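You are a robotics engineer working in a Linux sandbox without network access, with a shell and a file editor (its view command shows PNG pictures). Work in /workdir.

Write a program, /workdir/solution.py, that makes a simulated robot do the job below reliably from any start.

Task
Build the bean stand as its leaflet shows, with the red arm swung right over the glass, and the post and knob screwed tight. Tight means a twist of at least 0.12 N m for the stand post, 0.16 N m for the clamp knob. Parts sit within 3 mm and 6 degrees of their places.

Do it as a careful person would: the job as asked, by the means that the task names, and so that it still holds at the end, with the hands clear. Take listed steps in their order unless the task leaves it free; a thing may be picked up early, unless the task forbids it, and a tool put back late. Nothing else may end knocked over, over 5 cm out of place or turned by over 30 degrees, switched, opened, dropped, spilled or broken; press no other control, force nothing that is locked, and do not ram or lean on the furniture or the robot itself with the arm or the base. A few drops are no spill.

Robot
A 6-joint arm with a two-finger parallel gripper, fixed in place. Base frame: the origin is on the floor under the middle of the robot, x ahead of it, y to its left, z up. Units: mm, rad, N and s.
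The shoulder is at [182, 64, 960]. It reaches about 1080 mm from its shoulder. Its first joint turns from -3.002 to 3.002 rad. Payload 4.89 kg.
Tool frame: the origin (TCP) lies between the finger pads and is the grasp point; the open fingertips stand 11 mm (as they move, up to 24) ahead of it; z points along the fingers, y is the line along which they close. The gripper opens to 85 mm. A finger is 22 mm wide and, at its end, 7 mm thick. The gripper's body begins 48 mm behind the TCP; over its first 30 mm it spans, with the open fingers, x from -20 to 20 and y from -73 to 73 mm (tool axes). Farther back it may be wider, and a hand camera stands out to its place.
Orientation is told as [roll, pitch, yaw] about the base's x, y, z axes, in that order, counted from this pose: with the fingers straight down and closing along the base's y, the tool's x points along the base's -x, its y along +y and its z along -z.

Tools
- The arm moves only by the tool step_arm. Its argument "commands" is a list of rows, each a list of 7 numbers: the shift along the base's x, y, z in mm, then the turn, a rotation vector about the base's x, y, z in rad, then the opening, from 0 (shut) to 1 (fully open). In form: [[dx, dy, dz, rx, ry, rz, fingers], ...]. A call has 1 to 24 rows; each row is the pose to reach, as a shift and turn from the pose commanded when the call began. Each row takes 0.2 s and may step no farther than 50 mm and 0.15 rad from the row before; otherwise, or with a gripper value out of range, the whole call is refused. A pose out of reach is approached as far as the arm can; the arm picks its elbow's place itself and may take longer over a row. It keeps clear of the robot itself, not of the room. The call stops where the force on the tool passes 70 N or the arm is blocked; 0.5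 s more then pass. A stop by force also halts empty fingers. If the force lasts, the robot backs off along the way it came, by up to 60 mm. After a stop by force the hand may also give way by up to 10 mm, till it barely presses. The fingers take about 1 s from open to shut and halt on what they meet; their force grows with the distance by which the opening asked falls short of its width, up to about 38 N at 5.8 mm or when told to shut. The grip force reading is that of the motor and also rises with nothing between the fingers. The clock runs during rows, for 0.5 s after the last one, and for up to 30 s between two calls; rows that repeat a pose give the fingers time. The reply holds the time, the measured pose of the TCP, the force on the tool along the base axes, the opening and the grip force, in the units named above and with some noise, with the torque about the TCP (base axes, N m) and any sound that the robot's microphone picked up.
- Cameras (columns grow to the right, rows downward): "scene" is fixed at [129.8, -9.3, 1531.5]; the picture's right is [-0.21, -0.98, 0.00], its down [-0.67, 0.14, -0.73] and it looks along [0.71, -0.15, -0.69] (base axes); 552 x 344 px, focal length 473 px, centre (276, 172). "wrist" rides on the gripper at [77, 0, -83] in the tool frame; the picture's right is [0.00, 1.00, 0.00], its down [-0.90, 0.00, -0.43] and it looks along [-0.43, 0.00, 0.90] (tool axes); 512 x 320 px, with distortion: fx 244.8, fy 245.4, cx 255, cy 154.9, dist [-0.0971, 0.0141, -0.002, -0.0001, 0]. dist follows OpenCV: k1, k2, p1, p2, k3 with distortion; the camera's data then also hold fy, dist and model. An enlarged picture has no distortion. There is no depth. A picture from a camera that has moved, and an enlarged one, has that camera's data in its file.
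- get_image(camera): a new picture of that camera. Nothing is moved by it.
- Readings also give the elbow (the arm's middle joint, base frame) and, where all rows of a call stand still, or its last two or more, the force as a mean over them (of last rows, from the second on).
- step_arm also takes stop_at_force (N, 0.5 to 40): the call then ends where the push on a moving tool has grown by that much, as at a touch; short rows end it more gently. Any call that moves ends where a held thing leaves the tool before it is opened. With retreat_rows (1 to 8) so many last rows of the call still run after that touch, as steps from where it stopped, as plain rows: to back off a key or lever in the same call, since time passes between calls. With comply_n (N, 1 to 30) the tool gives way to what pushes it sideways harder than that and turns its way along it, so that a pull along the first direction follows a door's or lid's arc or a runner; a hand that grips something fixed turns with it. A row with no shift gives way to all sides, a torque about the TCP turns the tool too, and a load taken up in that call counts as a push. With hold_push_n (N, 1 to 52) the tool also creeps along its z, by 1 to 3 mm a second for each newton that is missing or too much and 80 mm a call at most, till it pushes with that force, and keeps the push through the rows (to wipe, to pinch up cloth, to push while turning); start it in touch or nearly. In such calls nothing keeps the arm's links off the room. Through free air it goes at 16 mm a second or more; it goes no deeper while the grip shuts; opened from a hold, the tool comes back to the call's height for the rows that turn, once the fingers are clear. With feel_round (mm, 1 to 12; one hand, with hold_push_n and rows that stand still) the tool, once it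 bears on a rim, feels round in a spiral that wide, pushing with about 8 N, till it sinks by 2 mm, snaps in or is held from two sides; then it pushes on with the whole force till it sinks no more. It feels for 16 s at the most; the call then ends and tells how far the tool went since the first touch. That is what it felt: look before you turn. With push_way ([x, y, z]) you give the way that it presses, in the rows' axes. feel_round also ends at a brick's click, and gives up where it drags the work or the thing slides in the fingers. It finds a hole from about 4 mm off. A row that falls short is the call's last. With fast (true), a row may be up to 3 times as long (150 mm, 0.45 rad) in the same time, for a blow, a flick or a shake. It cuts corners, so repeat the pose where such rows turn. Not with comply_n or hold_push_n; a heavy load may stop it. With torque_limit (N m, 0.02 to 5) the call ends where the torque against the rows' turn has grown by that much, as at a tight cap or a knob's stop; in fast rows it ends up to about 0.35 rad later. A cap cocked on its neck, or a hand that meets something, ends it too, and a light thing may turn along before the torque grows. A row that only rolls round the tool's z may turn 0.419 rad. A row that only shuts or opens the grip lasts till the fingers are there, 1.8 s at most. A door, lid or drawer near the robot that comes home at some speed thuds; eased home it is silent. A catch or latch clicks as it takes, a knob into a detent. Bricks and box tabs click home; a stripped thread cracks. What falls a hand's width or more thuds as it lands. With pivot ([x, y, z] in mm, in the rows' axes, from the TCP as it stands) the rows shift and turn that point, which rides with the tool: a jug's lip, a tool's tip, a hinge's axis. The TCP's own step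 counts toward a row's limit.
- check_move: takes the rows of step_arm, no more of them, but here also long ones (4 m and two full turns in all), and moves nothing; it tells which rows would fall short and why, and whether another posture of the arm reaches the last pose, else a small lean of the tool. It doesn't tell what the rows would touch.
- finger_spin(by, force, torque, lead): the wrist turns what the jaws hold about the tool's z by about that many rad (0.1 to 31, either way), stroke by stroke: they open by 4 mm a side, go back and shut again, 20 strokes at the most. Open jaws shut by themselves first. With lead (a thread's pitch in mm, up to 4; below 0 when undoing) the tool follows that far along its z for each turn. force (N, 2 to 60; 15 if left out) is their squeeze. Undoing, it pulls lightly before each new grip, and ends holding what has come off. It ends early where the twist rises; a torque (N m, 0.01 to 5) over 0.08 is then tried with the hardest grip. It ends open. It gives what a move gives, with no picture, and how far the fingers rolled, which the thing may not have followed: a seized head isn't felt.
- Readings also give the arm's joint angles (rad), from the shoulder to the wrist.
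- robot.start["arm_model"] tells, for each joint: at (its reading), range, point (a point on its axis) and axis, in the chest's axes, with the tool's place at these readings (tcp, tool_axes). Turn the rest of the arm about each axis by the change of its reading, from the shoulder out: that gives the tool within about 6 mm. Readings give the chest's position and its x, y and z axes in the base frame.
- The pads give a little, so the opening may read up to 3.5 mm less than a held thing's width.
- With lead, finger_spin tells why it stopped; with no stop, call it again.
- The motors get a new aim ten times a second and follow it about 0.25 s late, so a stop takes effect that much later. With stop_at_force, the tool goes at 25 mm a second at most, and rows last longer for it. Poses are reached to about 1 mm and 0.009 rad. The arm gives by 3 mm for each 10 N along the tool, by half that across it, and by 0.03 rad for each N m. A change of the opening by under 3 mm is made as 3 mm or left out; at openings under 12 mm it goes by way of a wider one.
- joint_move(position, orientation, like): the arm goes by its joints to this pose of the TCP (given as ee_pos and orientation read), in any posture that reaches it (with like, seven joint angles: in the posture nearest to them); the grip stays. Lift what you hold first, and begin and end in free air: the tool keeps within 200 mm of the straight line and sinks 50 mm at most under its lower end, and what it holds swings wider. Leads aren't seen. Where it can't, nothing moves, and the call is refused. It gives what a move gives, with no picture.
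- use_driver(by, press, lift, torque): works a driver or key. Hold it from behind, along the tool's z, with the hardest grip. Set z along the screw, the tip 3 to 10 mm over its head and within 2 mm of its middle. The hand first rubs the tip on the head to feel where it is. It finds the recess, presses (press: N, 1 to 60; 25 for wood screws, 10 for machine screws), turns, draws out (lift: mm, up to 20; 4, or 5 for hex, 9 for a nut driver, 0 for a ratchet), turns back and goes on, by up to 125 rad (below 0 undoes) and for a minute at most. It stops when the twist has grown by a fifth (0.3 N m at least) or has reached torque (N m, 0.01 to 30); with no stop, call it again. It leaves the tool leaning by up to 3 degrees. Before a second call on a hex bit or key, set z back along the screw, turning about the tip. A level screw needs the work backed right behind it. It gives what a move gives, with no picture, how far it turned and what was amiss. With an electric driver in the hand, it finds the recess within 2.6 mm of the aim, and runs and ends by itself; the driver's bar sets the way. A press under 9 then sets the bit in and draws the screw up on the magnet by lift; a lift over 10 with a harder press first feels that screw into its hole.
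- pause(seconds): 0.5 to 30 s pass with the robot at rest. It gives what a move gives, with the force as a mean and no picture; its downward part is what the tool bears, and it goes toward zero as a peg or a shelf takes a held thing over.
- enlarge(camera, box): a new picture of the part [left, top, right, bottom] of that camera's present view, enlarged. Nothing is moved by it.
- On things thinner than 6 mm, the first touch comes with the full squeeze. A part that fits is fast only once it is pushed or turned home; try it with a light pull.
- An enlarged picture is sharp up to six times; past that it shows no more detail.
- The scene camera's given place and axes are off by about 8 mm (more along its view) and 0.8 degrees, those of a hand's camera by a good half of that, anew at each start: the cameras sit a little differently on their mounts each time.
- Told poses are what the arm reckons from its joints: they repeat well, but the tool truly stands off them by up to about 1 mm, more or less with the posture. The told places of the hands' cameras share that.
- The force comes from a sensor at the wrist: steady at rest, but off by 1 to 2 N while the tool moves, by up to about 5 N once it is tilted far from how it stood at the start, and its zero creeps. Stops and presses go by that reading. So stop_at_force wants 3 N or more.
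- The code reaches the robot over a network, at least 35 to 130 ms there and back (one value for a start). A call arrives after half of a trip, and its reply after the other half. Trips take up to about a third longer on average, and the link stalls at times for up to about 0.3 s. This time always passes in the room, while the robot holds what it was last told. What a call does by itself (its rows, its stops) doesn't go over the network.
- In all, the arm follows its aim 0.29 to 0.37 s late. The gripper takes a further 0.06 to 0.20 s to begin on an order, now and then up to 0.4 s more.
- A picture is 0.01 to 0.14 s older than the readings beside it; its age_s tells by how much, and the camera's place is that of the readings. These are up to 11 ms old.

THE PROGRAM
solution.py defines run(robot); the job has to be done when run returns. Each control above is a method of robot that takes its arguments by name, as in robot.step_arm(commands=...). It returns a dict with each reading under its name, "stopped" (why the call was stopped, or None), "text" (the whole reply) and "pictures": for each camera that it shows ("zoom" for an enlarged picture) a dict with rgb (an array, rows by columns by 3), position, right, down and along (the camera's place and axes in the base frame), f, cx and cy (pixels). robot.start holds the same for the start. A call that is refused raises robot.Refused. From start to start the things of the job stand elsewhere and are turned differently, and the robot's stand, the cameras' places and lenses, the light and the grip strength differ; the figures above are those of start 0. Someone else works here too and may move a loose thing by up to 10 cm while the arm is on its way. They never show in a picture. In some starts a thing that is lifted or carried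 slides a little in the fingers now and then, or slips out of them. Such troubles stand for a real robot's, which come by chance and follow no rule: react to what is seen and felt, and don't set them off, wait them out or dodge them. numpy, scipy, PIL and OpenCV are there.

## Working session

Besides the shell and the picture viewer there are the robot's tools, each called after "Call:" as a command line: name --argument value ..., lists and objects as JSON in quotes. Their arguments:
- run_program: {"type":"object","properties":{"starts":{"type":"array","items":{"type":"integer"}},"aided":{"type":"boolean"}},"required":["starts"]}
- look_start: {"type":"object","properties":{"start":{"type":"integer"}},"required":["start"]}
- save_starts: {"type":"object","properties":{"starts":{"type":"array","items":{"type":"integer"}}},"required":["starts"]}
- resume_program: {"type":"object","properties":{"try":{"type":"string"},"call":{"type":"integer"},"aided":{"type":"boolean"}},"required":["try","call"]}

Start 0 reads:
t: 0.0
ee_pos: [378.1, -318.1, 1068.7]
orientation: [0.0, 0.002, 0.0]
contact_force: [0.0, 0.0, 0.0]
moment: [0.0, 0.0, 0.0]
grip_width: 85.2
gripper_force: 0.2
joint angles: [-1.087, -0.133, 0.0, 1.883, 1.751, 1.573, -1.087]
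elbow: [40.0, 52.9, 1381.0]
chest position: [0.0, -0.2, 960.2]
chest axes: [[1.0, 0.0, 0.0], [0.0, 1.0, 0.0], [0.0, 0.0, 1.0]]
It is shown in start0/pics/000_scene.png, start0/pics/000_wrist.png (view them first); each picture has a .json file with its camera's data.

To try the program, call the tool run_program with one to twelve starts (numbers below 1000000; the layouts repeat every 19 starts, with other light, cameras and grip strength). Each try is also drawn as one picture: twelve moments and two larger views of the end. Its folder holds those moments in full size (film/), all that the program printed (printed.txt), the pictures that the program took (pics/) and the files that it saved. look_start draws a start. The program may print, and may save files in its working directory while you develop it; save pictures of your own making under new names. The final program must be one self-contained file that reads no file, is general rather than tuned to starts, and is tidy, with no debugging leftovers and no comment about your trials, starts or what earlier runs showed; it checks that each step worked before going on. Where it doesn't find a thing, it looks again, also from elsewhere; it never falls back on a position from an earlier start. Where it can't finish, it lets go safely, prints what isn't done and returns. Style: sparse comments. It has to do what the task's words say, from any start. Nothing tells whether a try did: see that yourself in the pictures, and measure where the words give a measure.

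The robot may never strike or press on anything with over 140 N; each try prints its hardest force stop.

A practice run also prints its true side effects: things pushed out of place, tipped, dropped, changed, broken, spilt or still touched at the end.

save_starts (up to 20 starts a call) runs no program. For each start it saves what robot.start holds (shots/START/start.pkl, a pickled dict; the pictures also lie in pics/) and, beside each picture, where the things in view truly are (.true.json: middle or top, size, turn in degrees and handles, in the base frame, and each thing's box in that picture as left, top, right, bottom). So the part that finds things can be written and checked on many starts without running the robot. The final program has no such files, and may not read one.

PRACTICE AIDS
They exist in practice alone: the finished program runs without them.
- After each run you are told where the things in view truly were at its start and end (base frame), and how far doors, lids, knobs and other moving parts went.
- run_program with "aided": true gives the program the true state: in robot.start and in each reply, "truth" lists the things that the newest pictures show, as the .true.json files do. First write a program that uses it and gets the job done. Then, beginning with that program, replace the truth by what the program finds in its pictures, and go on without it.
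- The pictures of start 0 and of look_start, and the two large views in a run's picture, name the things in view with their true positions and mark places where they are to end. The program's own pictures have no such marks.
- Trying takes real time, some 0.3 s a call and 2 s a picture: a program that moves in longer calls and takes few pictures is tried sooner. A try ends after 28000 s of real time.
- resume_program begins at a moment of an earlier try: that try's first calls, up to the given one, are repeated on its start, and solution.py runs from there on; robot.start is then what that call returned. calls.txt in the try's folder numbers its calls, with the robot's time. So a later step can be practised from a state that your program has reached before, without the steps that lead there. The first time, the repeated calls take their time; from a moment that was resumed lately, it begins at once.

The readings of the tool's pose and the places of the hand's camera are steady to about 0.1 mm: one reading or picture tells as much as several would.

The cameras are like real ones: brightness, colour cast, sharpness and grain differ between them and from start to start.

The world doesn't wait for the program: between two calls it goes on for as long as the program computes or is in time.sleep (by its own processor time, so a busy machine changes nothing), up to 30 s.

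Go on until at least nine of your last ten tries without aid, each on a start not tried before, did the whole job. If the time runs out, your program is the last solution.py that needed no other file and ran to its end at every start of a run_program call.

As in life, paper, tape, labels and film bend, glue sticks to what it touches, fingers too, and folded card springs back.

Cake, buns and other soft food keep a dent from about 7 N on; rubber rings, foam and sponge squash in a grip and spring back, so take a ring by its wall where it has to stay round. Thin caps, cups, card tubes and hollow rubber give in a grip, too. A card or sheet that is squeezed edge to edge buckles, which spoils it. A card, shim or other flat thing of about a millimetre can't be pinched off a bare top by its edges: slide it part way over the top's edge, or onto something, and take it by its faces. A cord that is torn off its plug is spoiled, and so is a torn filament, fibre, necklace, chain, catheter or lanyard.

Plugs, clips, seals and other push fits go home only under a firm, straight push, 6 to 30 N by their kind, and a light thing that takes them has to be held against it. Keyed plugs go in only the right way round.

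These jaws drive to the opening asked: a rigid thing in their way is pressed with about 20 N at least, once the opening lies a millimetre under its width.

```bash
cd /workdir; ls -laR . | head -50; cat start0/pics/*.json; nproc; free -g; python3 -V
```

```text
.:
total 16
drwxr-xr-x  4 agent agent 4096 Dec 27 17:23 .
drwxr-xr-x 22 root  root  4096 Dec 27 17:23 ..
drwxr-xr-x  2 agent agent 4096 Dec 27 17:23 pics
drwxr-xr-x  3 agent agent 4096 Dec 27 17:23 start0

./pics:
total 8
drwxr-xr-x 2 agent agent 4096 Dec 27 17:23 .
drwxr-xr-x 4 agent agent 4096 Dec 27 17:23 ..

./start0:
total 12
drwxr-xr-x 3 agent agent 4096 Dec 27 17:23 .
drwxr-xr-x 4 agent agent 4096 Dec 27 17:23 ..
drwxr-xr-x 2 agent agent 4096 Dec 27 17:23 pics

./start0/pics:
total 556
drwxr-xr-x 2 agent agent   4096 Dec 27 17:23 .
drwxr-xr-x 3 agent agent   4096 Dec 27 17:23 ..
-rw-r--r-- 1 agent agent    195 Jan  1  1970 000_scene.json
-rw-r--r-- 1 agent agent 321090 Jan  1  1970 000_scene.png
-rw-r--r-- 1 agent agent    275 Jan  1  1970 000_wrist.json
-rw-r--r-- 1 agent agent 228797 Jan  1  1970 000_wrist.png
{"position": [129.8, -9.3, 1531.5], "right": [-0.2088, -0.978, 0.0], "down": [-0.6721, 0.1435, -0.7265], "along": [0.7104, -0.1517, -0.6872], "f": 472.6, "cx": 276.0, "cy": 172.0, "age_s": 0.115}{"position": [300.8, -317.8, 1152.6], "right": [-0.0002, 1.0, -0.0013], "down": [0.9026, 0.0008, 0.4305], "along": [0.4305, -0.0011, -0.9026], "f": 244.8, "cx": 255.0, "cy": 154.9, "fy": 245.4, "dist": [-0.0971, 0.0141, -0.002, -0.0001, 0], "model": "radial", "age_s": 0.019}2
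               total        used        free      shared  buff/cache   available
Mem:               3           0           3           0           0           3
Swap:              0           0           0
Python 3.13.15
```

View /workdir/start0/pics/000_scene.png

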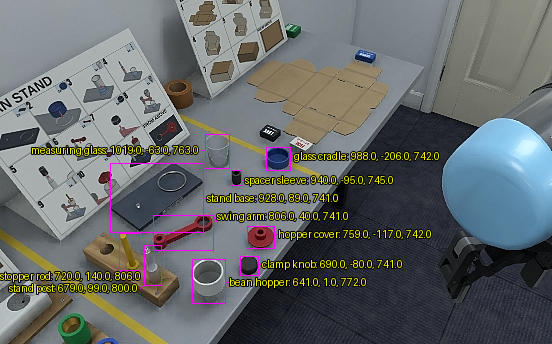

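View /workdir/start0/pics/000_wrist.png

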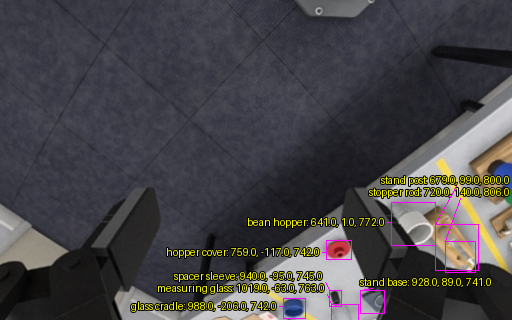

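Call:
save_starts --starts '[0,1,2,3,4,5,6,7,8,9,10,11,12,13,14,15,16,17,18]'

```text
shots/0: start.pkl, pics/000_scene.true.json, pics/000_wrist.true.json
shots/1: start.pkl, pics/000_scene.true.json, pics/000_wrist.true.json
shots/2: start.pkl, pics/000_scene.true.json, pics/000_wrist.true.json
shots/3: start.pkl, pics/000_scene.true.json, pics/000_wrist.true.json
shots/4: start.pkl, pics/000_scene.true.json, pics/000_wrist.true.json
shots/5: start.pkl, pics/000_scene.true.json, pics/000_wrist.true.json
shots/6: start.pkl, pics/000_scene.true.json, pics/000_wrist.true.json
shots/7: start.pkl, pics/000_scene.true.json, pics/000_wrist.true.json
shots/8: start.pkl, pics/000_scene.true.json, pics/000_wrist.true.json
shots/9: start.pkl, pics/000_scene.true.json, pics/000_wrist.true.json
shots/10: start.pkl, pics/000_scene.true.json, pics/000_wrist.true.json
shots/11: start.pkl, pics/000_scene.true.json, pics/000_wrist.true.json
shots/12: start.pkl, pics/000_scene.true.json, pics/000_wrist.true.json
shots/13: start.pkl, pics/000_scene.true.json, pics/000_wrist.true.json
shots/14: start.pkl, pics/000_scene.true.json, pics/000_wrist.true.json
shots/15: start.pkl, pics/000_scene.true.json, pics/000_wrist.true.json
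shots/16: start.pkl, pics/000_scene.true.json, pics/000_wrist.true.json
shots/17: start.pkl, pics/000_scene.true.json, pics/000_wrist.true.json
shots/18: start.pkl, pics/000_scene.true.json, pics/000_wrist.true.json
```

Call:
look_start --start 1

```text
t: 0.0
ee_pos: [526.5, 263.5, 1017.2]
orientation: [0.0, 0.0, 0.0]
contact_force: [0.0, 0.0, 0.0]
moment: [0.0, 0.0, 0.0]
grip_width: 85.3
gripper_force: 0.0
joint angles: [0.26, 0.11, 0.0, 1.78, 1.892, 1.571, 0.26]
elbow: [103.0, 19.0, 1382.0]
chest position: [0.1, -0.0, 960.2]
chest axes: [[1.0, 0.0, 0.0], [0.0, 1.0, 0.0], [0.0, 0.0, 1.0]]
pictures: runs/002_start1/pics/000_scene.png, runs/002_start1/pics/000_wrist.png
```

```bash
cd /workdir; ls -R shots/0 runs; cat shots/0/pics/000_scene.true.json; echo; python3 -c "
import pickle
d=pickle.load(open('shots/0/start.pkl','rb'))
for k,v in d.items():
    if k=='pictures':
        for kk,vv in v.items(): print(kk,{a:(b if a!='rgb' else b.shape) for a,b in vv.items()})
    else: print(k,v)
"; pip list 2>/dev/null
```

```text
runs:
002_start1

runs/002_start1:
pics

runs/002_start1/pics:
000_scene.json
000_scene.png
000_wrist.json
000_wrist.png

shots/0:
pics
start.pkl

shots/0/pics:
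000_scene.json
000_scene.png
000_scene.true.json
000_wrist.json
000_wrist.png
000_wrist.true.json
{"time_s": 0.0, "things": [{"name": "stand base", "centre": [928.0, 89.0, 741.0], "size": [190.0, 100.0, 23.0], "yaw": -51.0, "tilt": 0, "foot_top_z": [730.0, 753.0], "box": [110, 163, 203, 232]}, {"name": "glass cradle", "centre": [988.0, -206.0, 742.0], "size": [58.0, 58.0, 24.0], "yaw": -1.0, "tilt": 0, "foot_top_z": [730.0, 754.0], "box": [266, 147, 290, 170]}, {"name": "measuring glass", "centre": [1019.0, -63.0, 763.0], "size": [58.0, 58.0, 66.0], "yaw": -11.0, "tilt": 0, "foot_top_z": [730.0, 796.0], "box": [205, 134, 229, 168]}, {"name": "spacer sleeve", "centre": [940.0, -95.0, 745.0], "size": [22.0, 21.0, 30.0], "yaw": 146.0, "tilt": 0, "foot_top_z": [730.0, 760.0], "box": [231, 170, 241, 185]}, {"name": "swing arm", "centre": [806.0, 40.0, 741.0], "size": [132.0, 38.0, 22.0], "yaw": -70.0, "tilt": 0, "foot_top_z": [730.0, 752.0], "box": [153, 215, 213, 250]}, {"name": "bean hopper", "centre": [641.0, 1.0, 772.0], "size": [56.0, 56.0, 85.0], "yaw": -46.0, "tilt": 0, "foot_top_z": [730.0, 815.0], "box": [192, 259, 225, 303]}, {"name": "stopper rod", "centre": [720.0, 140.0, 806.0], "size": [23.0, 23.0, 105.0], "yaw": -45.0, "tilt": 0, "foot_top_z": [754.0, 859.0], "box": [119, 233, 139, 270]}, {"name": "hopper cover", "centre": [759.0, -117.0, 742.0], "size": [57.0, 57.0, 24.0], "yaw": -127.0, "tilt": 0, "foot_top_z": [730.0, 754.0], "box": [247, 226, 274, 248]}, {"name": "stand post", "centre": [679.0, 99.0, 800.0], "size": [20.0, 20.0, 132.0], "yaw": -45.0, "tilt": 0, "foot_top_z": [734.0, 866.0], "box": [144, 245, 161, 285]}, {"name": "clamp knob", "centre": [690.0, -80.0, 741.0], "size": [36.0, 36.0, 21.0], "yaw": -118.0, "tilt": 0, "foot_top_z": [730.0, 751.0],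 "box": [240, 256, 258, 275]}]}
stopped None
text t: 0.0
ee_pos: [378.1, -318.1, 1068.7]
orientation: [0.0, 0.002, 0.0]
contact_force: [0.0, 0.0, 0.0]
moment: [0.0, 0.0, 0.0]
grip_width: 85.2
gripper_force: 0.2
joint angles: [-1.087, -0.133, 0.0, 1.883, 1.751, 1.573, -1.087]
elbow: [40.0, 52.9, 1381.0]
chest position: [0.0, -0.2, 960.2]
chest axes: [[1.0, 0.0, 0.0], [0.0, 1.0, 0.0], [0.0, 0.0, 1.0]]
t 0.0
ee_pos [378.1, -318.1, 1068.7]
orientation [0.0, 0.002, 0.0]
contact_force [0.0, 0.0, 0.0]
moment [0.0, 0.0, 0.0]
grip_width 85.2
gripper_force 0.2
joint angles [-1.087, -0.133, 0.0, 1.883, 1.751, 1.573, -1.087]
elbow [40.0, 52.9, 1381.0]
chest position [0.0, -0.2, 960.2]
chest axes [[1.0, 0.0, 0.0], [0.0, 1.0, 0.0], [0.0, 0.0, 1.0]]
scene {'position': array([ 129.8,   -9.3, 1531.5]), 'right': array([-0.2088, -0.978 ,  0.    ]), 'down': array([-0.6721,  0.1435, -0.7265]), 'along': array([ 0.7104, -0.1517, -0.6872]), 'f': 472.6, 'cx': 276.0, 'cy': 172.0, 'age_s': 0.115, 'rgb': (344, 552, 3)}
wrist {'position': array([ 300.8, -317.8, 1152.6]), 'right': array([-2.0e-04,  1.0e+00, -1.3e-03]), 'down': array([9.026e-01, 8.000e-04, 4.305e-01]), 'along': array([ 0.4305, -0.0011, -0.9026]), 'f': 244.8, 'cx': 255.0, 'cy': 154.9, 'fy': 245.4, 'dist': array([-0.0971,  0.0141, -0.002 , -0.0001,  0.    ]), 'model': 'radial', 'age_s': 0.019, 'rgb': (320, 512, 3)}
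arm_model {'at': [-1.08786, -0.13247, 0.0, 1.88373, 1.75074, 1.57167, -1.08804], 'range': [[-2.96706, 2.96706], [-1.65806, 1.95477], [0.0, 0.0], [0.03491, 2.86234], [-1.15192, 4.76475], [-2.96706, 2.96706], [-3.05433, 3.05433]], 'point': [[60.0, 0.0, 0.0], [182.2, 64.1, 0.0], [182.2, 64.1, 0.0], [40.1, 53.0, 421.3], [219.2, -288.6, 350.9], [331.7, -229.6, 350.9], [378.0, -318.1, 250.9]], 'axis': [[0.0, 0.0, 1.0], [0.8856, 0.4644, 0.0], [0.0, 0.0, 0.0], [0.8856, 0.4644, 0.0], [-0.8856, -0.4644, 0.0], [-0.4644, 0.8856, 0.0006], [-0.0011, 0.0001, -1.0]], 'slides': [False, False, False, False, False, False, False], 'tcp': [377.9, -318.1, 108.8], 'tool_axes': [[-1.0, -0.0001, 0.0011], [-0.0001, 1.0, 0.0001], [-0.0011, 0.0001, -1.0]]}
```

View /workdir/runs/002_start1/pics/000_scene.png

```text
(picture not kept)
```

```bash
cd /workdir; mkdir -p v; python3 -c "
import pickle, numpy as np, cv2, json
ims=[]
for s in range(19):
    d=pickle.load(open(f'shots/{s}/start.pkl','rb'))
    im=d['pictures']['scene']['rgb'] if 'pictures' in d else d['scene']['rgb']
    im=im.copy(); cv2.putText(im,str(s),(5,25),0,0.8,(255,255,0),2); ims.append(im)
    c=d['pictures']['scene'] if 'pictures' in d else d['scene']
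    print(s,d['ee_pos'],d['orientation'],c['position'],c['along'],c['f'],im.shape, d['chest position'], d['arm_model']['point'][0])
print(d.keys())
ims.append(ims[0]*0);ims.append(ims[0]*0)
for k in range(2):
    g=ims[k*9:k*9+9] if k==0 else ims[9:21]
    rows=[np.hstack(g[i:i+3]) for i in range(0,len(g),3)]
    cv2.imwrite(f'v/all{k}.png',np.vstack(rows)[...,::-1])
for s in range(19):
    t=json.load(open(f'shots/{s}/pics/000_scene.true.json'))['things']
    N=['stand base','glass cradle','measuring glass','spacer sleeve','swing arm','bean hopper','stopper rod','hopper cover','stand post','clamp knob']
    D={x['name']:x for x in t}
    print(s,' | '.join(f\"{n.split()[1]} {D[n]['centre'][0]:.0f},{D[n]['centre'][1]:.0f},{D[n]['foot_top_z'][0]:.0f} y{D[n]['yaw']:.0f}\" if n in D else n+' -' for n in N))
"
```

```text
0 [378.1, -318.1, 1068.7] [0.0, 0.002, 0.0] [ 129.8   -9.3 1531.5] [ 0.7104 -0.1517 -0.6872] 472.6 (344, 552, 3) [0.0, -0.2, 960.2] [60.0, 0.0, 0.0]
1 [526.5, 263.5, 1017.2] [0.0, 0.0, 0.0] [ 693.7 -644.  1362.2] [ 0.0074  0.8057 -0.5923] 447.2 (344, 552, 3) [0.1, -0.0, 960.2] [60.0, 0.0, 0.0]
2 [586.8, 150.1, 1036.2] [-0.003, 0.002, -0.001] [ 904.7 -678.5 1457.9] [-0.2099  0.6899 -0.6928] 417.9 (344, 552, 3) [-0.0, 0.0, 960.0] [60.0, 0.0, 0.0]
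3 [411.0, -258.6, 1076.5] [0.0, 0.0, 0.0] [ 770.3 -744.9 1426.5] [-0.1501  0.7559 -0.6372] 453.0 (344, 552, 3) [0.0, -0.2, 960.0] [60.0, 0.0, 0.0]
4 [431.5, -62.6, 984.0] [-0.002, 0.0, 0.002] [ 877.1 -766.3 1340.2] [-0.1799  0.8378 -0.5154] 472.6 (344, 552, 3) [-0.1, -0.2, 960.1] [60.0, 0.0, 0.0]
5 [545.1, 76.7, 1072.6] [0.0, 0.0, -0.002] [ 137.7  320.  1302. ] [ 0.7398 -0.4061 -0.5365] 472.6 (344, 552, 3) [0.1, -0.2, 959.9] [60.0, 0.0, 0.0]
6 [446.9, 318.8, 1055.7] [0.0, 0.0, 0.0] [ 865.  -523.  1445.2] [-0.1364  0.7179 -0.6826] 387.4 (344, 552, 3) [-0.0, 0.1, 960.1] [60.0, 0.0, 0.0]
7 [374.4, -244.3, 1015.0] [0.0, 0.0, 0.0] [ -80.7  116.  1842.4] [ 0.6438 -0.1365 -0.7529] 472.6 (344, 552, 3) [0.1, 0.1, 959.9] [60.0, 0.0, 0.0]
8 [560.5, 12.0, 1059.8] [0.0, 0.0, -0.002] [ 768.2 -464.4 1567.3] [-0.1063  0.618  -0.779 ] 472.6 (344, 552, 3) [-0.1, 0.1, 959.9] [60.0, 0.0, 0.0]
9 [481.6, -139.1, 1066.0] [0.0, 0.0, 0.0] [1010.2 -786.6 1344.3] [-0.2919  0.7928 -0.535 ] 471.4 (344, 552, 3) [0.0, -0.1, 960.1] [60.0, 0.0, 0.0]
10 [495.6, -101.0, 1003.1] [0.0, 0.0, 0.0] [ 952.3 -680.6 1454.9] [-0.2182  0.6837 -0.6964] 429.5 (344, 552, 3) [0.2, 0.1, 960.3] [60.0, 0.0, 0.0]
11 [365.1, 242.1, 981.1] [0.0, 0.0, 0.0] [ 910.  -833.8 1493.1] [-0.1584  0.8315 -0.5324] 472.6 (344, 552, 3) [0.1, 0.1, 960.1] [60.0, 0.0, 0.0]
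12 [439.8, 245.2, 1040.0] [0.0, 0.0, 0.0] [ 757.1 -875.  1743.7] [ 0.0183  0.7152 -0.6987] 472.6 (344, 552, 3) [-0.1, 0.1, 960.0] [60.0, 0.0, 0.0]
13 [375.9, 441.9, 983.7] [0.0, 0.0, 0.0] [ 873.5 -431.  1647.2] [-0.0632  0.5421 -0.8379] 355.4 (344, 552, 3) [-0.2, 0.2, 960.0] [60.0, 0.0, 0.0]
14 [422.8, -91.6, 992.9] [0.0, 0.0, 0.0] [ 849.4 -658.1 1509.7] [-0.1422  0.6739 -0.725 ] 462.4 (344, 552, 3) [-0.0, 0.1, 960.0] [60.0, 0.0, 0.0]
15 [568.2, -270.1, 1049.3] [-0.002, 0.0, 0.0] [ 216.6  -51.3 1535.7] [ 0.6202 -0.0147 -0.7843] 472.6 (344, 552, 3) [-0.1, -0.1, 960.0] [60.0, 0.0, 0.0]
16 [569.6, 97.9, 1020.8] [-0.002, 0.0, 0.0] [ 1129.7 -1003.5  1538.9] [-0.279   0.8046 -0.5242] 472.6 (344, 552, 3) [0.1, -0.1, 960.1] [60.0, 0.0, 0.0]
17 [641.5, -20.5, 1075.2] [0.0, -0.002, 0.0] [ 813.1 -609.6 1469.3] [-0.1252  0.6581 -0.7425] 446.6 (344, 552, 3) [0.1, 0.1, 959.9] [60.0, 0.0, 0.0]
18 [438.9, -177.4, 1026.2] [-0.002, 0.0, 0.0] [1062.6 -607.7 1322.7] [-0.4596  0.7173 -0.5237] 447.9 (344, 552, 3) [0.1, -0.0, 959.7] [60.0, 0.0, 0.0]
dict_keys(['stopped', 'text', 't', 'ee_pos', 'orientation', 'contact_force', 'moment', 'grip_width', 'gripper_force', 'joint angles', 'elbow', 'chest position', 'chest axes', 'pictures', 'arm_model'])
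0 base 928,89,730 y-51 | cradle 988,-206,730 y-1 | glass 1019,-63,730 y-11 | sleeve 940,-95,730 y146 | arm 806,40,730 y-70 | hopper 641,1,730 y-46 | rod 720,140,754 y-45 | cover 759,-117,730 y-127 | post 679,99,734 y-45 | knob 690,-80,730 y-118
1 base 796,103,730 y-57 | cradle 967,-42,730 y51 | glass 856,-104,730 y-6 | sleeve 685,327,730 y-40 | arm 744,-8,730 y-43 | hopper 609,39,730 y7 | rod 614,175,754 y-45 | cover 782,-162,730 y143 | post 573,134,734 y-45 | knob 703,-85,730 y-122
2 base 869,-2,730 y-50 | cradle 999,-150,730 y-169 | glass 842,-130,730 y124 | sleeve 724,14,730 y-174 | arm 683,-67,730 y-45 | hopper 666,215,730 y-55 | rod 649,69,754 y-45 | cover 877,-272,730 y2 | post 608,28,734 y-45 | knob 725,-210,730 y147
3 base 770,41,730 y-36 | cradle 894,-58,730 y134 | glass 904,-204,730 y-97 | sleeve 559,-82,730 y-108 | arm 692,-104,730 y57 | hopper 642,-24,730 y124 | rod 578,69,754 y-45 | cover 769,-267,730 y42 | post 537,28,734 y-45 | knob 619,-199,730 y-161
4 base 791,67,730 y-38 | cradle 999,-140,730 y173 | glass 951,-38,730 y-58 | sleeve 734,-44,730 y-5 | arm 626,12,730 y-59 | hopper 506,15,730 y123 | rod 578,140,754 y-45 | cover 783,-104,730 y111 | post 537,99,734 y-45 | knob 687,-127,730 y-26
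5 base 843,71,730 y-45 | cradle 853,-135,730 y78 | glass 923,-64,730 y12 | sleeve 690,62,730 y-139 | arm 761,-46,730 y158 | hopper 613,197,730 y104 | rod 649,140,754 y-45 | cover 697,-142,730 y-74 | post 608,99,734 y-45 | knob 631,-2,730 y69
6 base 842,159,730 y130 | cradle 936,-121,730 y-36 | glass 925,10,730 y-95 | sleeve 510,173,730 y163 | arm 728,90,730 y-38 | hopper 700,262,736 y-45 | rod 649,211,754 y-45 | cover 791,-56,730 y-44 | post 608,170,734 y-45 | knob 638,27,730 y-6
7 base 861,149,730 y-46 | cradle 878,-156,730 y116 | glass 943,-73,730 y11 | sleeve 828,-97,730 y45 | arm 767,36,730 y112 | hopper 575,110,730 y-13 | rod 684,175,754 y-45 | cover 1033,-10,730 y100 | post 643,134,734 y-45 | knob 677,-23,730 y82
8 base 752,150,730 y-53 | cradle 970,-49,730 y-31 | glass 871,-65,730 y133 | sleeve 566,107,730 y-89 | arm 712,7,730 y-73 | hopper 535,262,730 y5 | rod 578,211,754 y-45 | cover 674,-107,730 y-171 | post 537,170,734 y-45 | knob 608,-28,730 y-172
9 base 860,6,730 y149 | cradle 933,-220,730 y-63 | glass 796,-135,730 y-117 | sleeve 716,-164,730 y88 | arm 679,-61,730 y14 | hopper 521,60,730 y-93 | rod 649,69,754 y-45 | cover 1047,-192,730 y-67 | post 608,28,734 y-45 | knob 735,-227,730 y132
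10 base 911,-59,730 y-46 | cradle 997,-252,730 y-117 | glass 897,-190,730 y51 | sleeve 891,-276,730 y66 | arm 776,-111,730 y-58 | hopper 610,-60,730 y-106 | rod 684,34,754 y-45 | cover 786,-289,730 y-111 | post 643,-7,734 y-45 | knob 703,-154,730 y-168
11 base 825,231,730 y-68 | cradle 808,-52,730 y-149 | glass 943,94,730 y133 | sleeve 575,310,730 y45 | arm 700,105,730 y50 | hopper 699,427,730 y124 | rod 649,281,754 y-45 | cover 853,36,730 y-33 | post 608,240,734 y-45 | knob 756,20,730 y134
12 base 903,67,730 y-63 | cradle 1070,-40,730 y26 | glass 920,-193,730 y-80 | sleeve 624,65,730 y-28 | arm 795,-4,730 y-52 | hopper 643,173,730 y52 | rod 720,140,754 y-45 | cover 786,-119,730 y149 | post 679,99,734 y-45 | knob 723,-70,730 y-39
13 base 975,129,730 y-44 | cradle 1013,-176,730 y145 | glass 859,-59,730 y-6 | sleeve 924,-227,730 y-39 | arm 756,23,730 y-56 | hopper 819,310,730 y125 | rod 755,175,754 y-45 | cover 813,109,730 y-136 | post 714,134,734 y-45 | knob 590,118,730 y84
14 base 855,15,730 y127 | cradle 1015,-108,730 y118 | glass 843,-251,730 y23 | sleeve 681,222,730 y135 | arm 742,-53,730 y-74 | hopper 509,13,730 y-92 | rod 649,69,754 y-45 | cover 807,-156,730 y66 | post 608,28,734 y-45 | knob 628,-99,730 y100
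15 base 814,57,730 y-47 | cradle 947,-45,730 y128 | glass 870,-224,730 y-77 | sleeve 824,-277,730 y-33 | arm 690,-9,730 y-58 | hopper 636,214,730 y-119 | rod 614,105,754 y-45 | cover 728,-187,730 y103 | post 573,64,734 y-45 | knob 609,-81,730 y56
16 base 836,93,730 y-30 | cradle 1069,-98,730 y62 | glass 916,-82,730 y118 | sleeve 739,265,730 y-166 | arm 790,-107,730 y-42 | hopper 626,-60,730 y81 | rod 649,140,754 y-45 | cover 533,43,730 y68 | post 608,99,734 y-45 | knob 725,-141,730 y-29
17 base 760,37,730 y-48 | cradle 943,-64,730 y-149 | glass 883,-228,730 y134 | sleeve 514,-15,730 y120 | arm 699,-78,730 y-36 | hopper 665,230,730 y138 | rod 614,105,754 y-45 | cover 818,-160,730 y-112 | post 573,64,734 y-45 | knob 797,-257,730 y51
18 base 772,174,730 y-50 | cradle 967,-45,730 y-66 | glass 844,-8,730 y-57 | sleeve 792,-58,730 y-141 | arm 647,89,730 y113 | hopper 645,338,730 y-102 | rod 578,211,754 y-45 | cover 711,-116,730 y44 | post 537,170,734 y-45 | knob 578,19,730 y-128
```

View /workdir/v/all0.png

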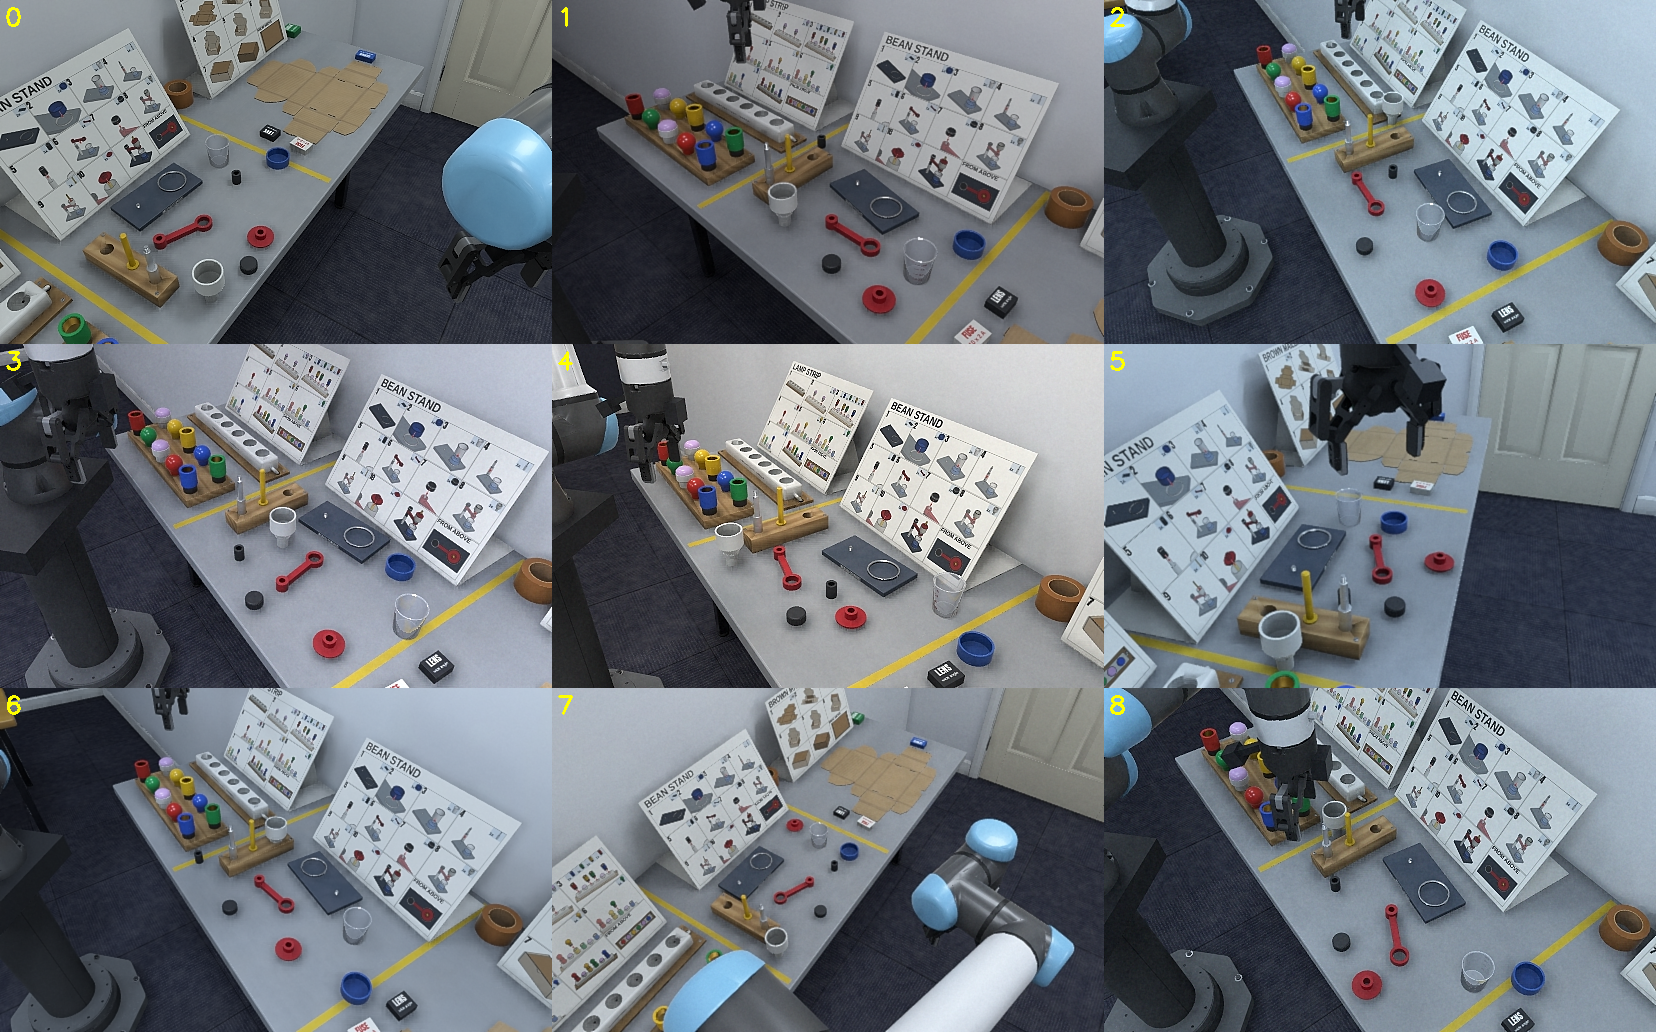

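View /workdir/v/all1.png

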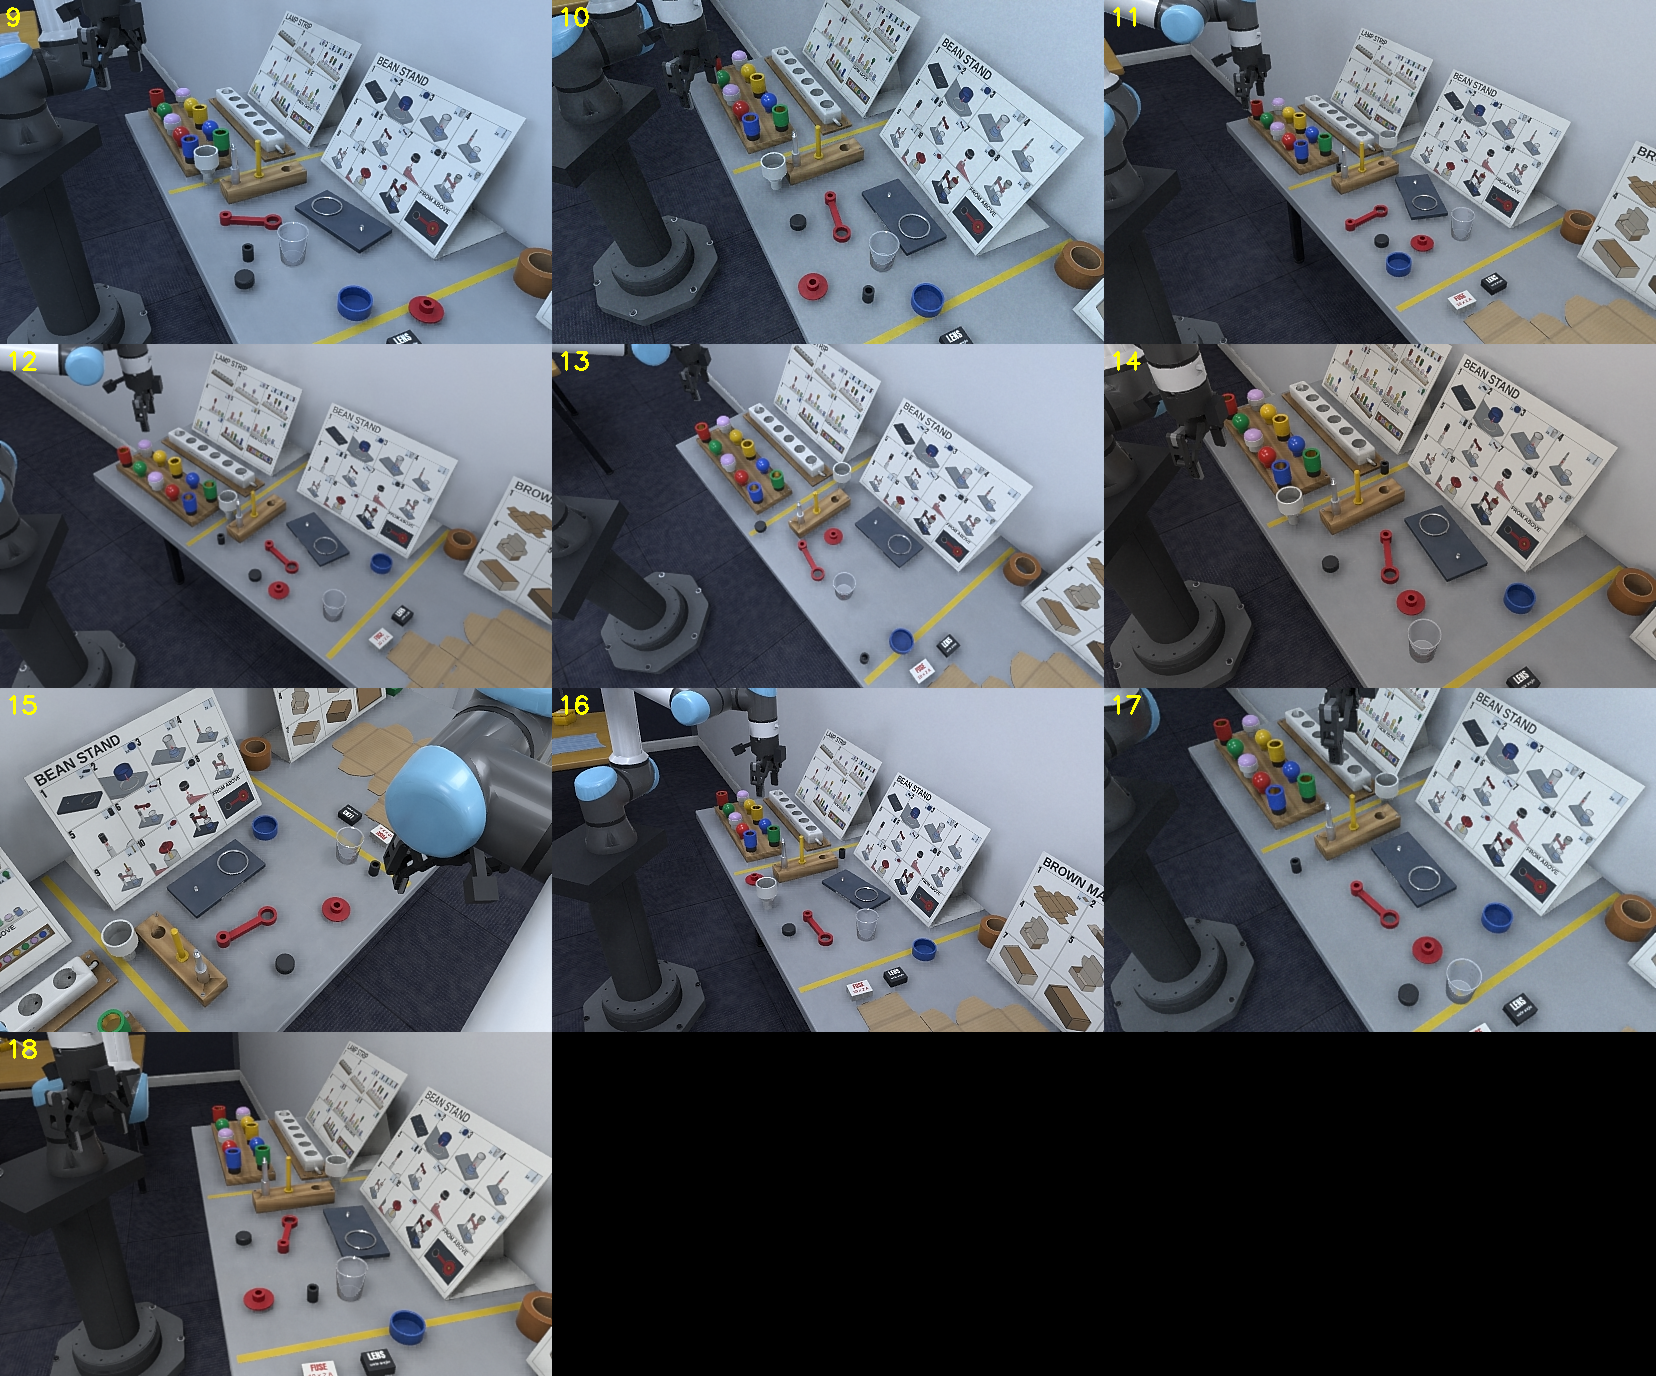

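```bash
cd /workdir; cat > solution.py <<'E'
import numpy as np, cv2
def run(robot):
    print([m for m in dir(robot) if not m.startswith('_')])
    r=robot.enlarge(camera='scene',box=[285,50,485,245])
    z=r['pictures']['zoom']; print(r['text']); print({k:(v if k!='rgb' else v.shape) for k,v in z.items()})
    for i,b in enumerate([[320,55,412,135],[385,85,477,170],[295,105,387,190],[350,145,442,235]]):
        r=robot.enlarge(camera='scene',box=b)
        z=r['pictures']['zoom'];print({k:(v if k!='rgb' else v.shape) for k,v in z.items()})
E
```

```text
(no output)
```

Call:
run_program --starts '[4]' --aided true

```text
start 4: the program ran to its end; ended at 0 s after 5 calls; force stops 0; side effects: none; picture: runs/003_start4/film.png
truly, at the start (base frame, mm): stand base middle [791.0, 67.0, 741.0], turned -38.0 degrees; glass cradle middle [999.0, -140.0, 742.0], turned 173.0 degrees; measuring glass middle [951.0, -38.0, 763.0], turned -58.0 degrees; spacer sleeve middle [734.0, -44.0, 745.0], turned -5.0 degrees; swing arm middle [626.0, 12.0, 741.0], turned -59.0 degrees; bean hopper middle [506.0, 15.0, 772.0], turned 123.0 degrees; stopper rod middle [578.0, 140.0, 806.0], turned -45.0 degrees; hopper cover middle [783.0, -104.0, 742.0], turned 111.0 degrees; stand post middle [537.0, 99.0, 800.0], turned -45.0 degrees; clamp knob middle [687.0, -127.0, 741.0], turned -26.0 degrees; blue bulb adapter middle [387.0, 172.0, 777.0], turned -45.0 degrees; green bulb adapter middle [443.0, 228.0, 777.0], turned -45.0 degrees; red bulb middle [326.0, 233.0, 772.0], turned -45.0 degrees; blue bulb middle [383.0, 289.0, 772.0], turned -45.0 degrees; dome night light middle [265.0, 293.0, 773.0], turned -45.0 degrees
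truly, at the end (base frame, mm): stand base middle [791.0, 67.0, 741.0], turned -38.0 degrees; glass cradle middle [999.0, -140.0, 742.0], turned 173.0 degrees; measuring glass middle [951.0, -38.0, 763.0], turned -58.0 degrees; spacer sleeve middle [734.0, -44.0, 745.0], turned -5.0 degrees; swing arm middle [626.0, 12.0, 741.0], turned -59.0 degrees; bean hopper middle [506.0, 15.0, 772.0], turned 123.0 degrees; stopper rod middle [578.0, 140.0, 806.0], turned -45.0 degrees; hopper cover middle [783.0, -104.0, 742.0], turned 111.0 degrees; stand post middle [537.0, 99.0, 800.0], turned -45.0 degrees; clamp knob middle [687.0, -127.0, 741.0], turned -26.0 degrees; blue bulb adapter middle [387.0, 172.0, 777.0], turned -45.0 degrees; green bulb adapter middle [443.0, 228.0, 777.0], turned -45.0 degrees; red bulb middle [326.0, 233.0, 772.0], turned -45.0 degrees; blue bulb middle [383.0, 289.0, 772.0], turned -45.0 degrees; dome night light middle [265.0, 293.0, 773.0], turned -45.0 degrees
['Refused', 'start']
1.76 times; it has an f, cx and cy of its own
{'position': array([ 877.1, -766.3, 1340.2]), 'right': array([0.9777, 0.2099, 0.    ]), 'down': array([ 0.1082, -0.504 , -0.8569]), 'along': array([-0.1799,  0.8378, -0.5154]), 'f': 833.7, 'cx': 83.7, 'cy': 215.2, 'age_s': 0.1, 'rgb': (344, 552, 3)}
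{'position': array([ 877.1, -766.3, 1340.2]), 'right': array([0.9777, 0.2099, 0.    ]), 'down': array([ 0.1082, -0.504 , -0.8569]), 'along': array([-0.1799,  0.8378, -0.5154]), 'f': 2032.0, 'cx': -111.0, 'cy': 503.1, 'age_s': 0.117, 'rgb': (344, 552, 3)}
{'position': array([ 877.1, -766.3, 1340.2]), 'right': array([0.9777, 0.2099, 0.    ]), 'down': array([ 0.1082, -0.504 , -0.8569]), 'along': array([-0.1799,  0.8378, -0.5154]), 'f': 1912.5, 'cx': -351.3, 'cy': 352.1, 'age_s': 0.101, 'rgb': (344, 552, 3)}
{'position': array([ 877.1, -766.3, 1340.2]), 'right': array([0.9777, 0.2099, 0.    ]), 'down': array([ 0.1082, -0.504 , -0.8569]), 'along': array([-0.1799,  0.8378, -0.5154]), 'f': 1912.5, 'cx': 12.9, 'cy': 271.2, 'age_s': 0.118, 'rgb': (344, 552, 3)}
{'position': array([ 877.1, -766.3, 1340.2]), 'right': array([0.9777, 0.2099, 0.    ]), 'down': array([ 0.1082, -0.504 , -0.8569]), 'along': array([-0.1799,  0.8378, -0.5154]), 'f': 1806.3, 'cx': -182.7, 'cy': 103.2, 'age_s': 0.101, 'rgb': (344, 552, 3)}
```

```bash
cd /workdir; ls -R runs/003_start4; cat runs/003_start4/calls.txt; python3 -c "
import cv2,numpy as np,glob
f=sorted(glob.glob('runs/003_start4/pics/*zoom*.png'))
i=[cv2.resize(cv2.imread(x),None,fx=1.6,fy=1.6,interpolation=cv2.INTER_CUBIC) for x in f[1:]]
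cv2.imwrite('v/a.png',np.vstack([np.hstack(i[:2]),np.hstack(i[2:])]))"
```

```text
runs/003_start4:
calls.txt
film
film.png
pics
printed.txt
solution.py

runs/003_start4/film:
00_0s.png
01_0s.png
02_0s.png
03_0s.png
04_0s.png
05_0s.png
06_0s.png
07_0s.png
08_0s.png
09_0s.png
10_0s.png
11_0s.png

runs/003_start4/pics:
000_scene.json
000_scene.png
000_wrist.json
000_wrist.png
001_zoom.json
001_zoom.png
002_zoom.json
002_zoom.png
003_zoom.json
003_zoom.png
004_zoom.json
004_zoom.png
005_zoom.json
005_zoom.png
1 0.0 s enlarge
2 0.1 s enlarge
3 0.1 s enlarge
4 0.2 s enlarge
5 0.2 s enlarge
```

View /workdir/v/a.png

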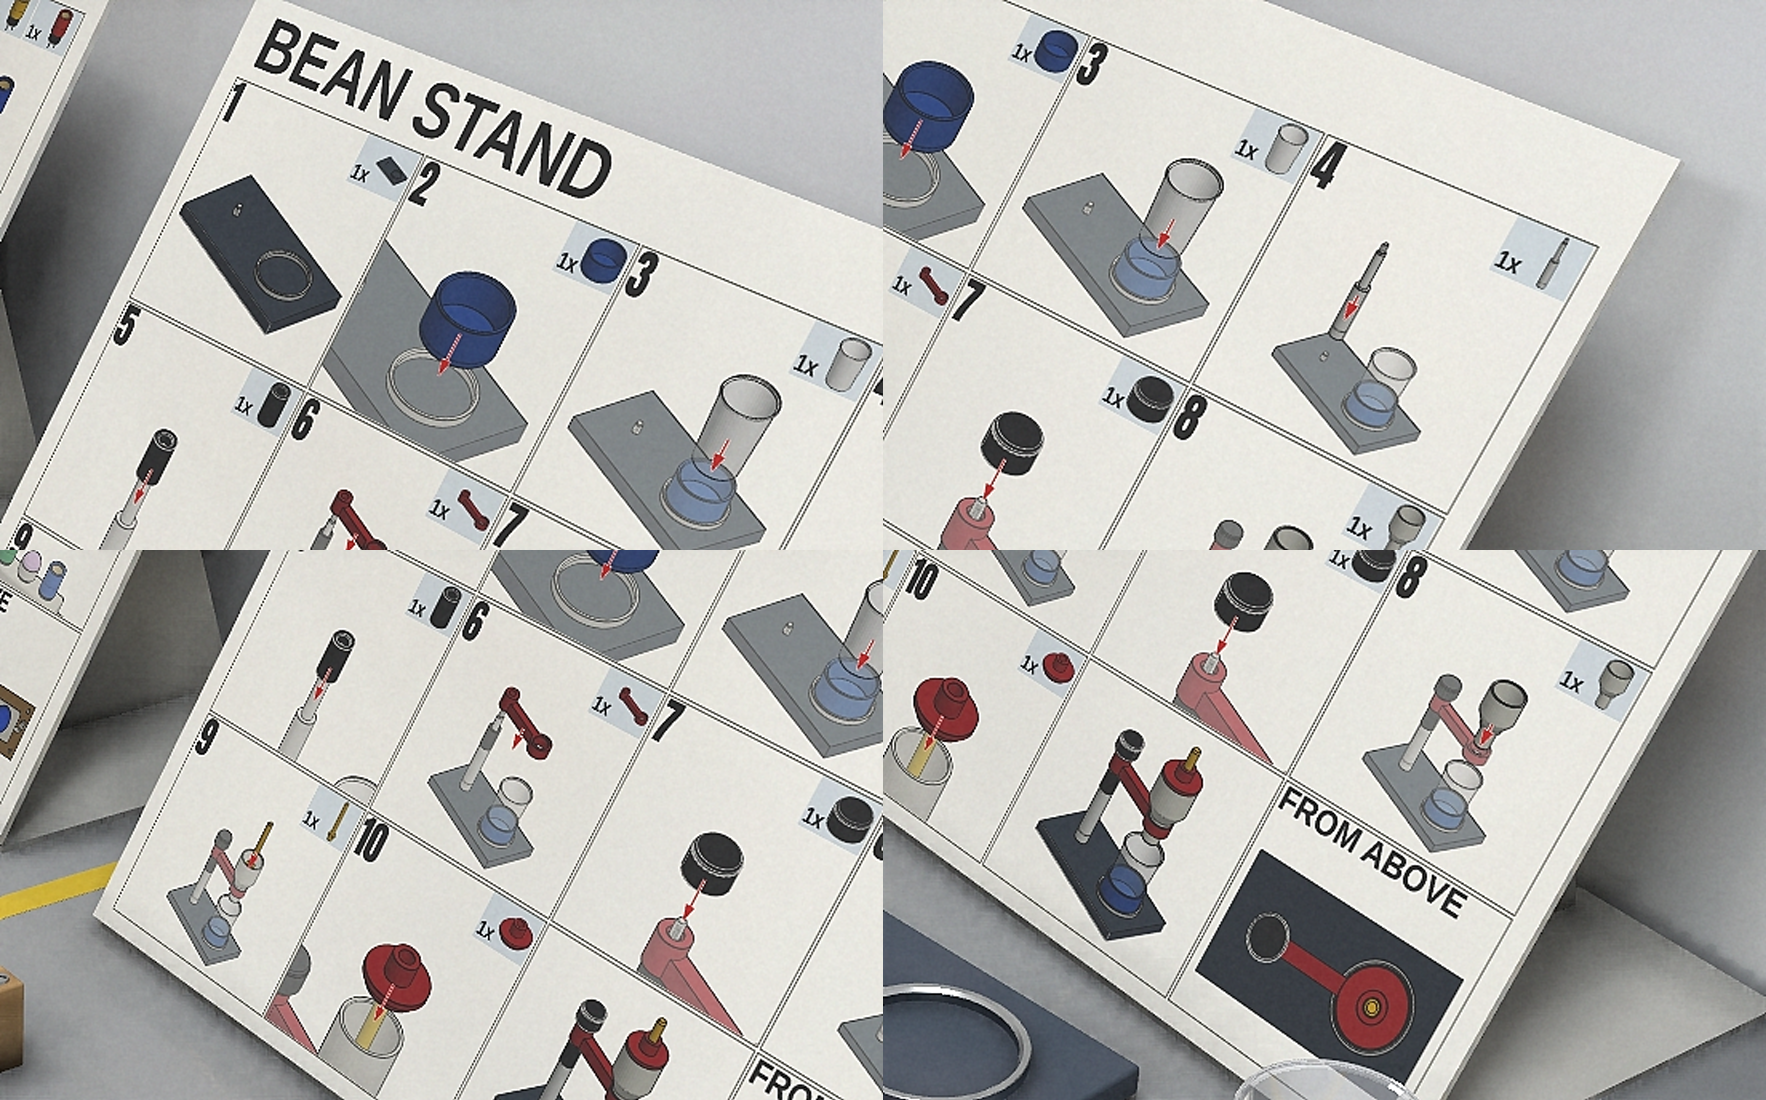

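```bash
cd /workdir; mkdir -p dev; cat > dev/mini.py <<'E'
import numpy as np, cv2, pickle, time
from scipy.spatial.transform import Rotation as Rot
R0=np.diag([-1.,1.,-1.])
def rz(a): return Rot.from_rotvec([0,0,a]).as_matrix()
def ry(a): return Rot.from_rotvec([0,a,0]).as_matrix()
class A:
    def __init__(s,robot):
        s.r=robot; s.last=robot.start; s.p=np.array(robot.start['ee_pos'],float); s.R=s.Rm(); s.g=1.0
        s.T={}; s.upd(robot.start)
    def upd(s,r):
        t=r.get('truth')
        if t:
            for x in (t['things'] if isinstance(t,dict) else t): s.T[x['name']]=x
    def Rm(s): return Rot.from_euler('xyz',s.last['orientation']).as_matrix()@R0
    def go(s,p,R=None,g=None,v=45,hold=1,**kw):
        R=s.R if R is None else R; g=s.g if g is None else g
        d=np.array(p,float)-s.p; w=Rot.from_matrix(R@s.R.T).as_rotvec()
        n=int(max(1,np.ceil(np.linalg.norm(d)/v),np.ceil(np.linalg.norm(w)/0.14)))
        k=0
        while k<n:
            m=min(n-k,22)
            rows=[[*map(float,d*(i+1)/n),*map(float,w*(i+1)/n),g] for i in range(m)]
            if k+m==n: rows+=[rows[-1]]*hold
            s.last=s.r.step_arm(commands=rows,**kw); k+=m
            if s.last['stopped']: print('STOP',s.last['text']); s.p=np.array(s.last['ee_pos']); s.R=s.Rm(); s.g=g; return s.last
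        s.p=np.array(p,float); s.R=R; s.g=g
        return s.last
    def aim(s,P,dist,yaw,tilt):
        R=rz(yaw)@ry(tilt)@R0
        al=R@np.array([-.43,0,.903]); c=np.array(P)-al*dist
        return c-R@np.array([77,0,-83.]),R
    def zoom(s,P,half,cam='wrist'):
        if cam=='wrist':
            R=s.Rm(); c=np.array(s.last['ee_pos'])+R@np.array([77,0,-83.])
            q=np.array([[0,1,0],[-.903,0,-.43],[-.43,0,.903]])@R.T@(np.array(P)-c); f=245;cx,cy=255,155
        else:
            k=s.r.start['pictures']['scene']; q=np.array([k['right'],k['down'],k['along']])@(np.array(P)-k['position']); f=k['f'];cx,cy=k['cx'],k['cy']
        u,v=cx+f*q[0]/q[2],cy+f*q[1]/q[2]; h=half*f/q[2]
        r=s.r.enlarge(camera=cam,box=[int(u-h*1.6),int(v-h),int(u+h*1.6),int(v+h)]); s.upd(r)
        return r['pictures']['zoom']
E
cat dev/mini.py > solution.py; cat >> solution.py <<'E'
def run(robot):
    a=A(robot); print(robot.start['truth'] if 'truth' in robot.start else None)
    out={}
    first=True
    for n,half in [('stand post',85),('stopper rod',70),('bean hopper',60),('swing arm',60),('spacer sleeve',35),('clamp knob',35),('hopper cover',40),('measuring glass',55),('glass cradle',40),('stand base',75)]:
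        P=np.array(a.T[n]['centre'])
        for j,(tilt,dist) in enumerate([(0.44,260),(-0.5,300)]):
            p,R=a.aim(P,dist,0.3 if n in('stand base','stand post','stopper rod') else 0,tilt)
            if j==1: p[2]=max(p[2],900)
            a.go([a.p[0],a.p[1],1000]);a.go([p[0],p[1],1000],R)
            t=time.time(); r=a.go(p,R,hold=2)
            if first: print(r['text'],list(r.keys()),list(r['pictures'].keys()),time.time()-t); first=False
            print(n,j,p.round(),r['ee_pos'],r['orientation'])
            out[n,j]=a.zoom(P,half)
    pickle.dump((out,a.T),open('views.pkl','wb'))
E
```

```text
(no output)
```

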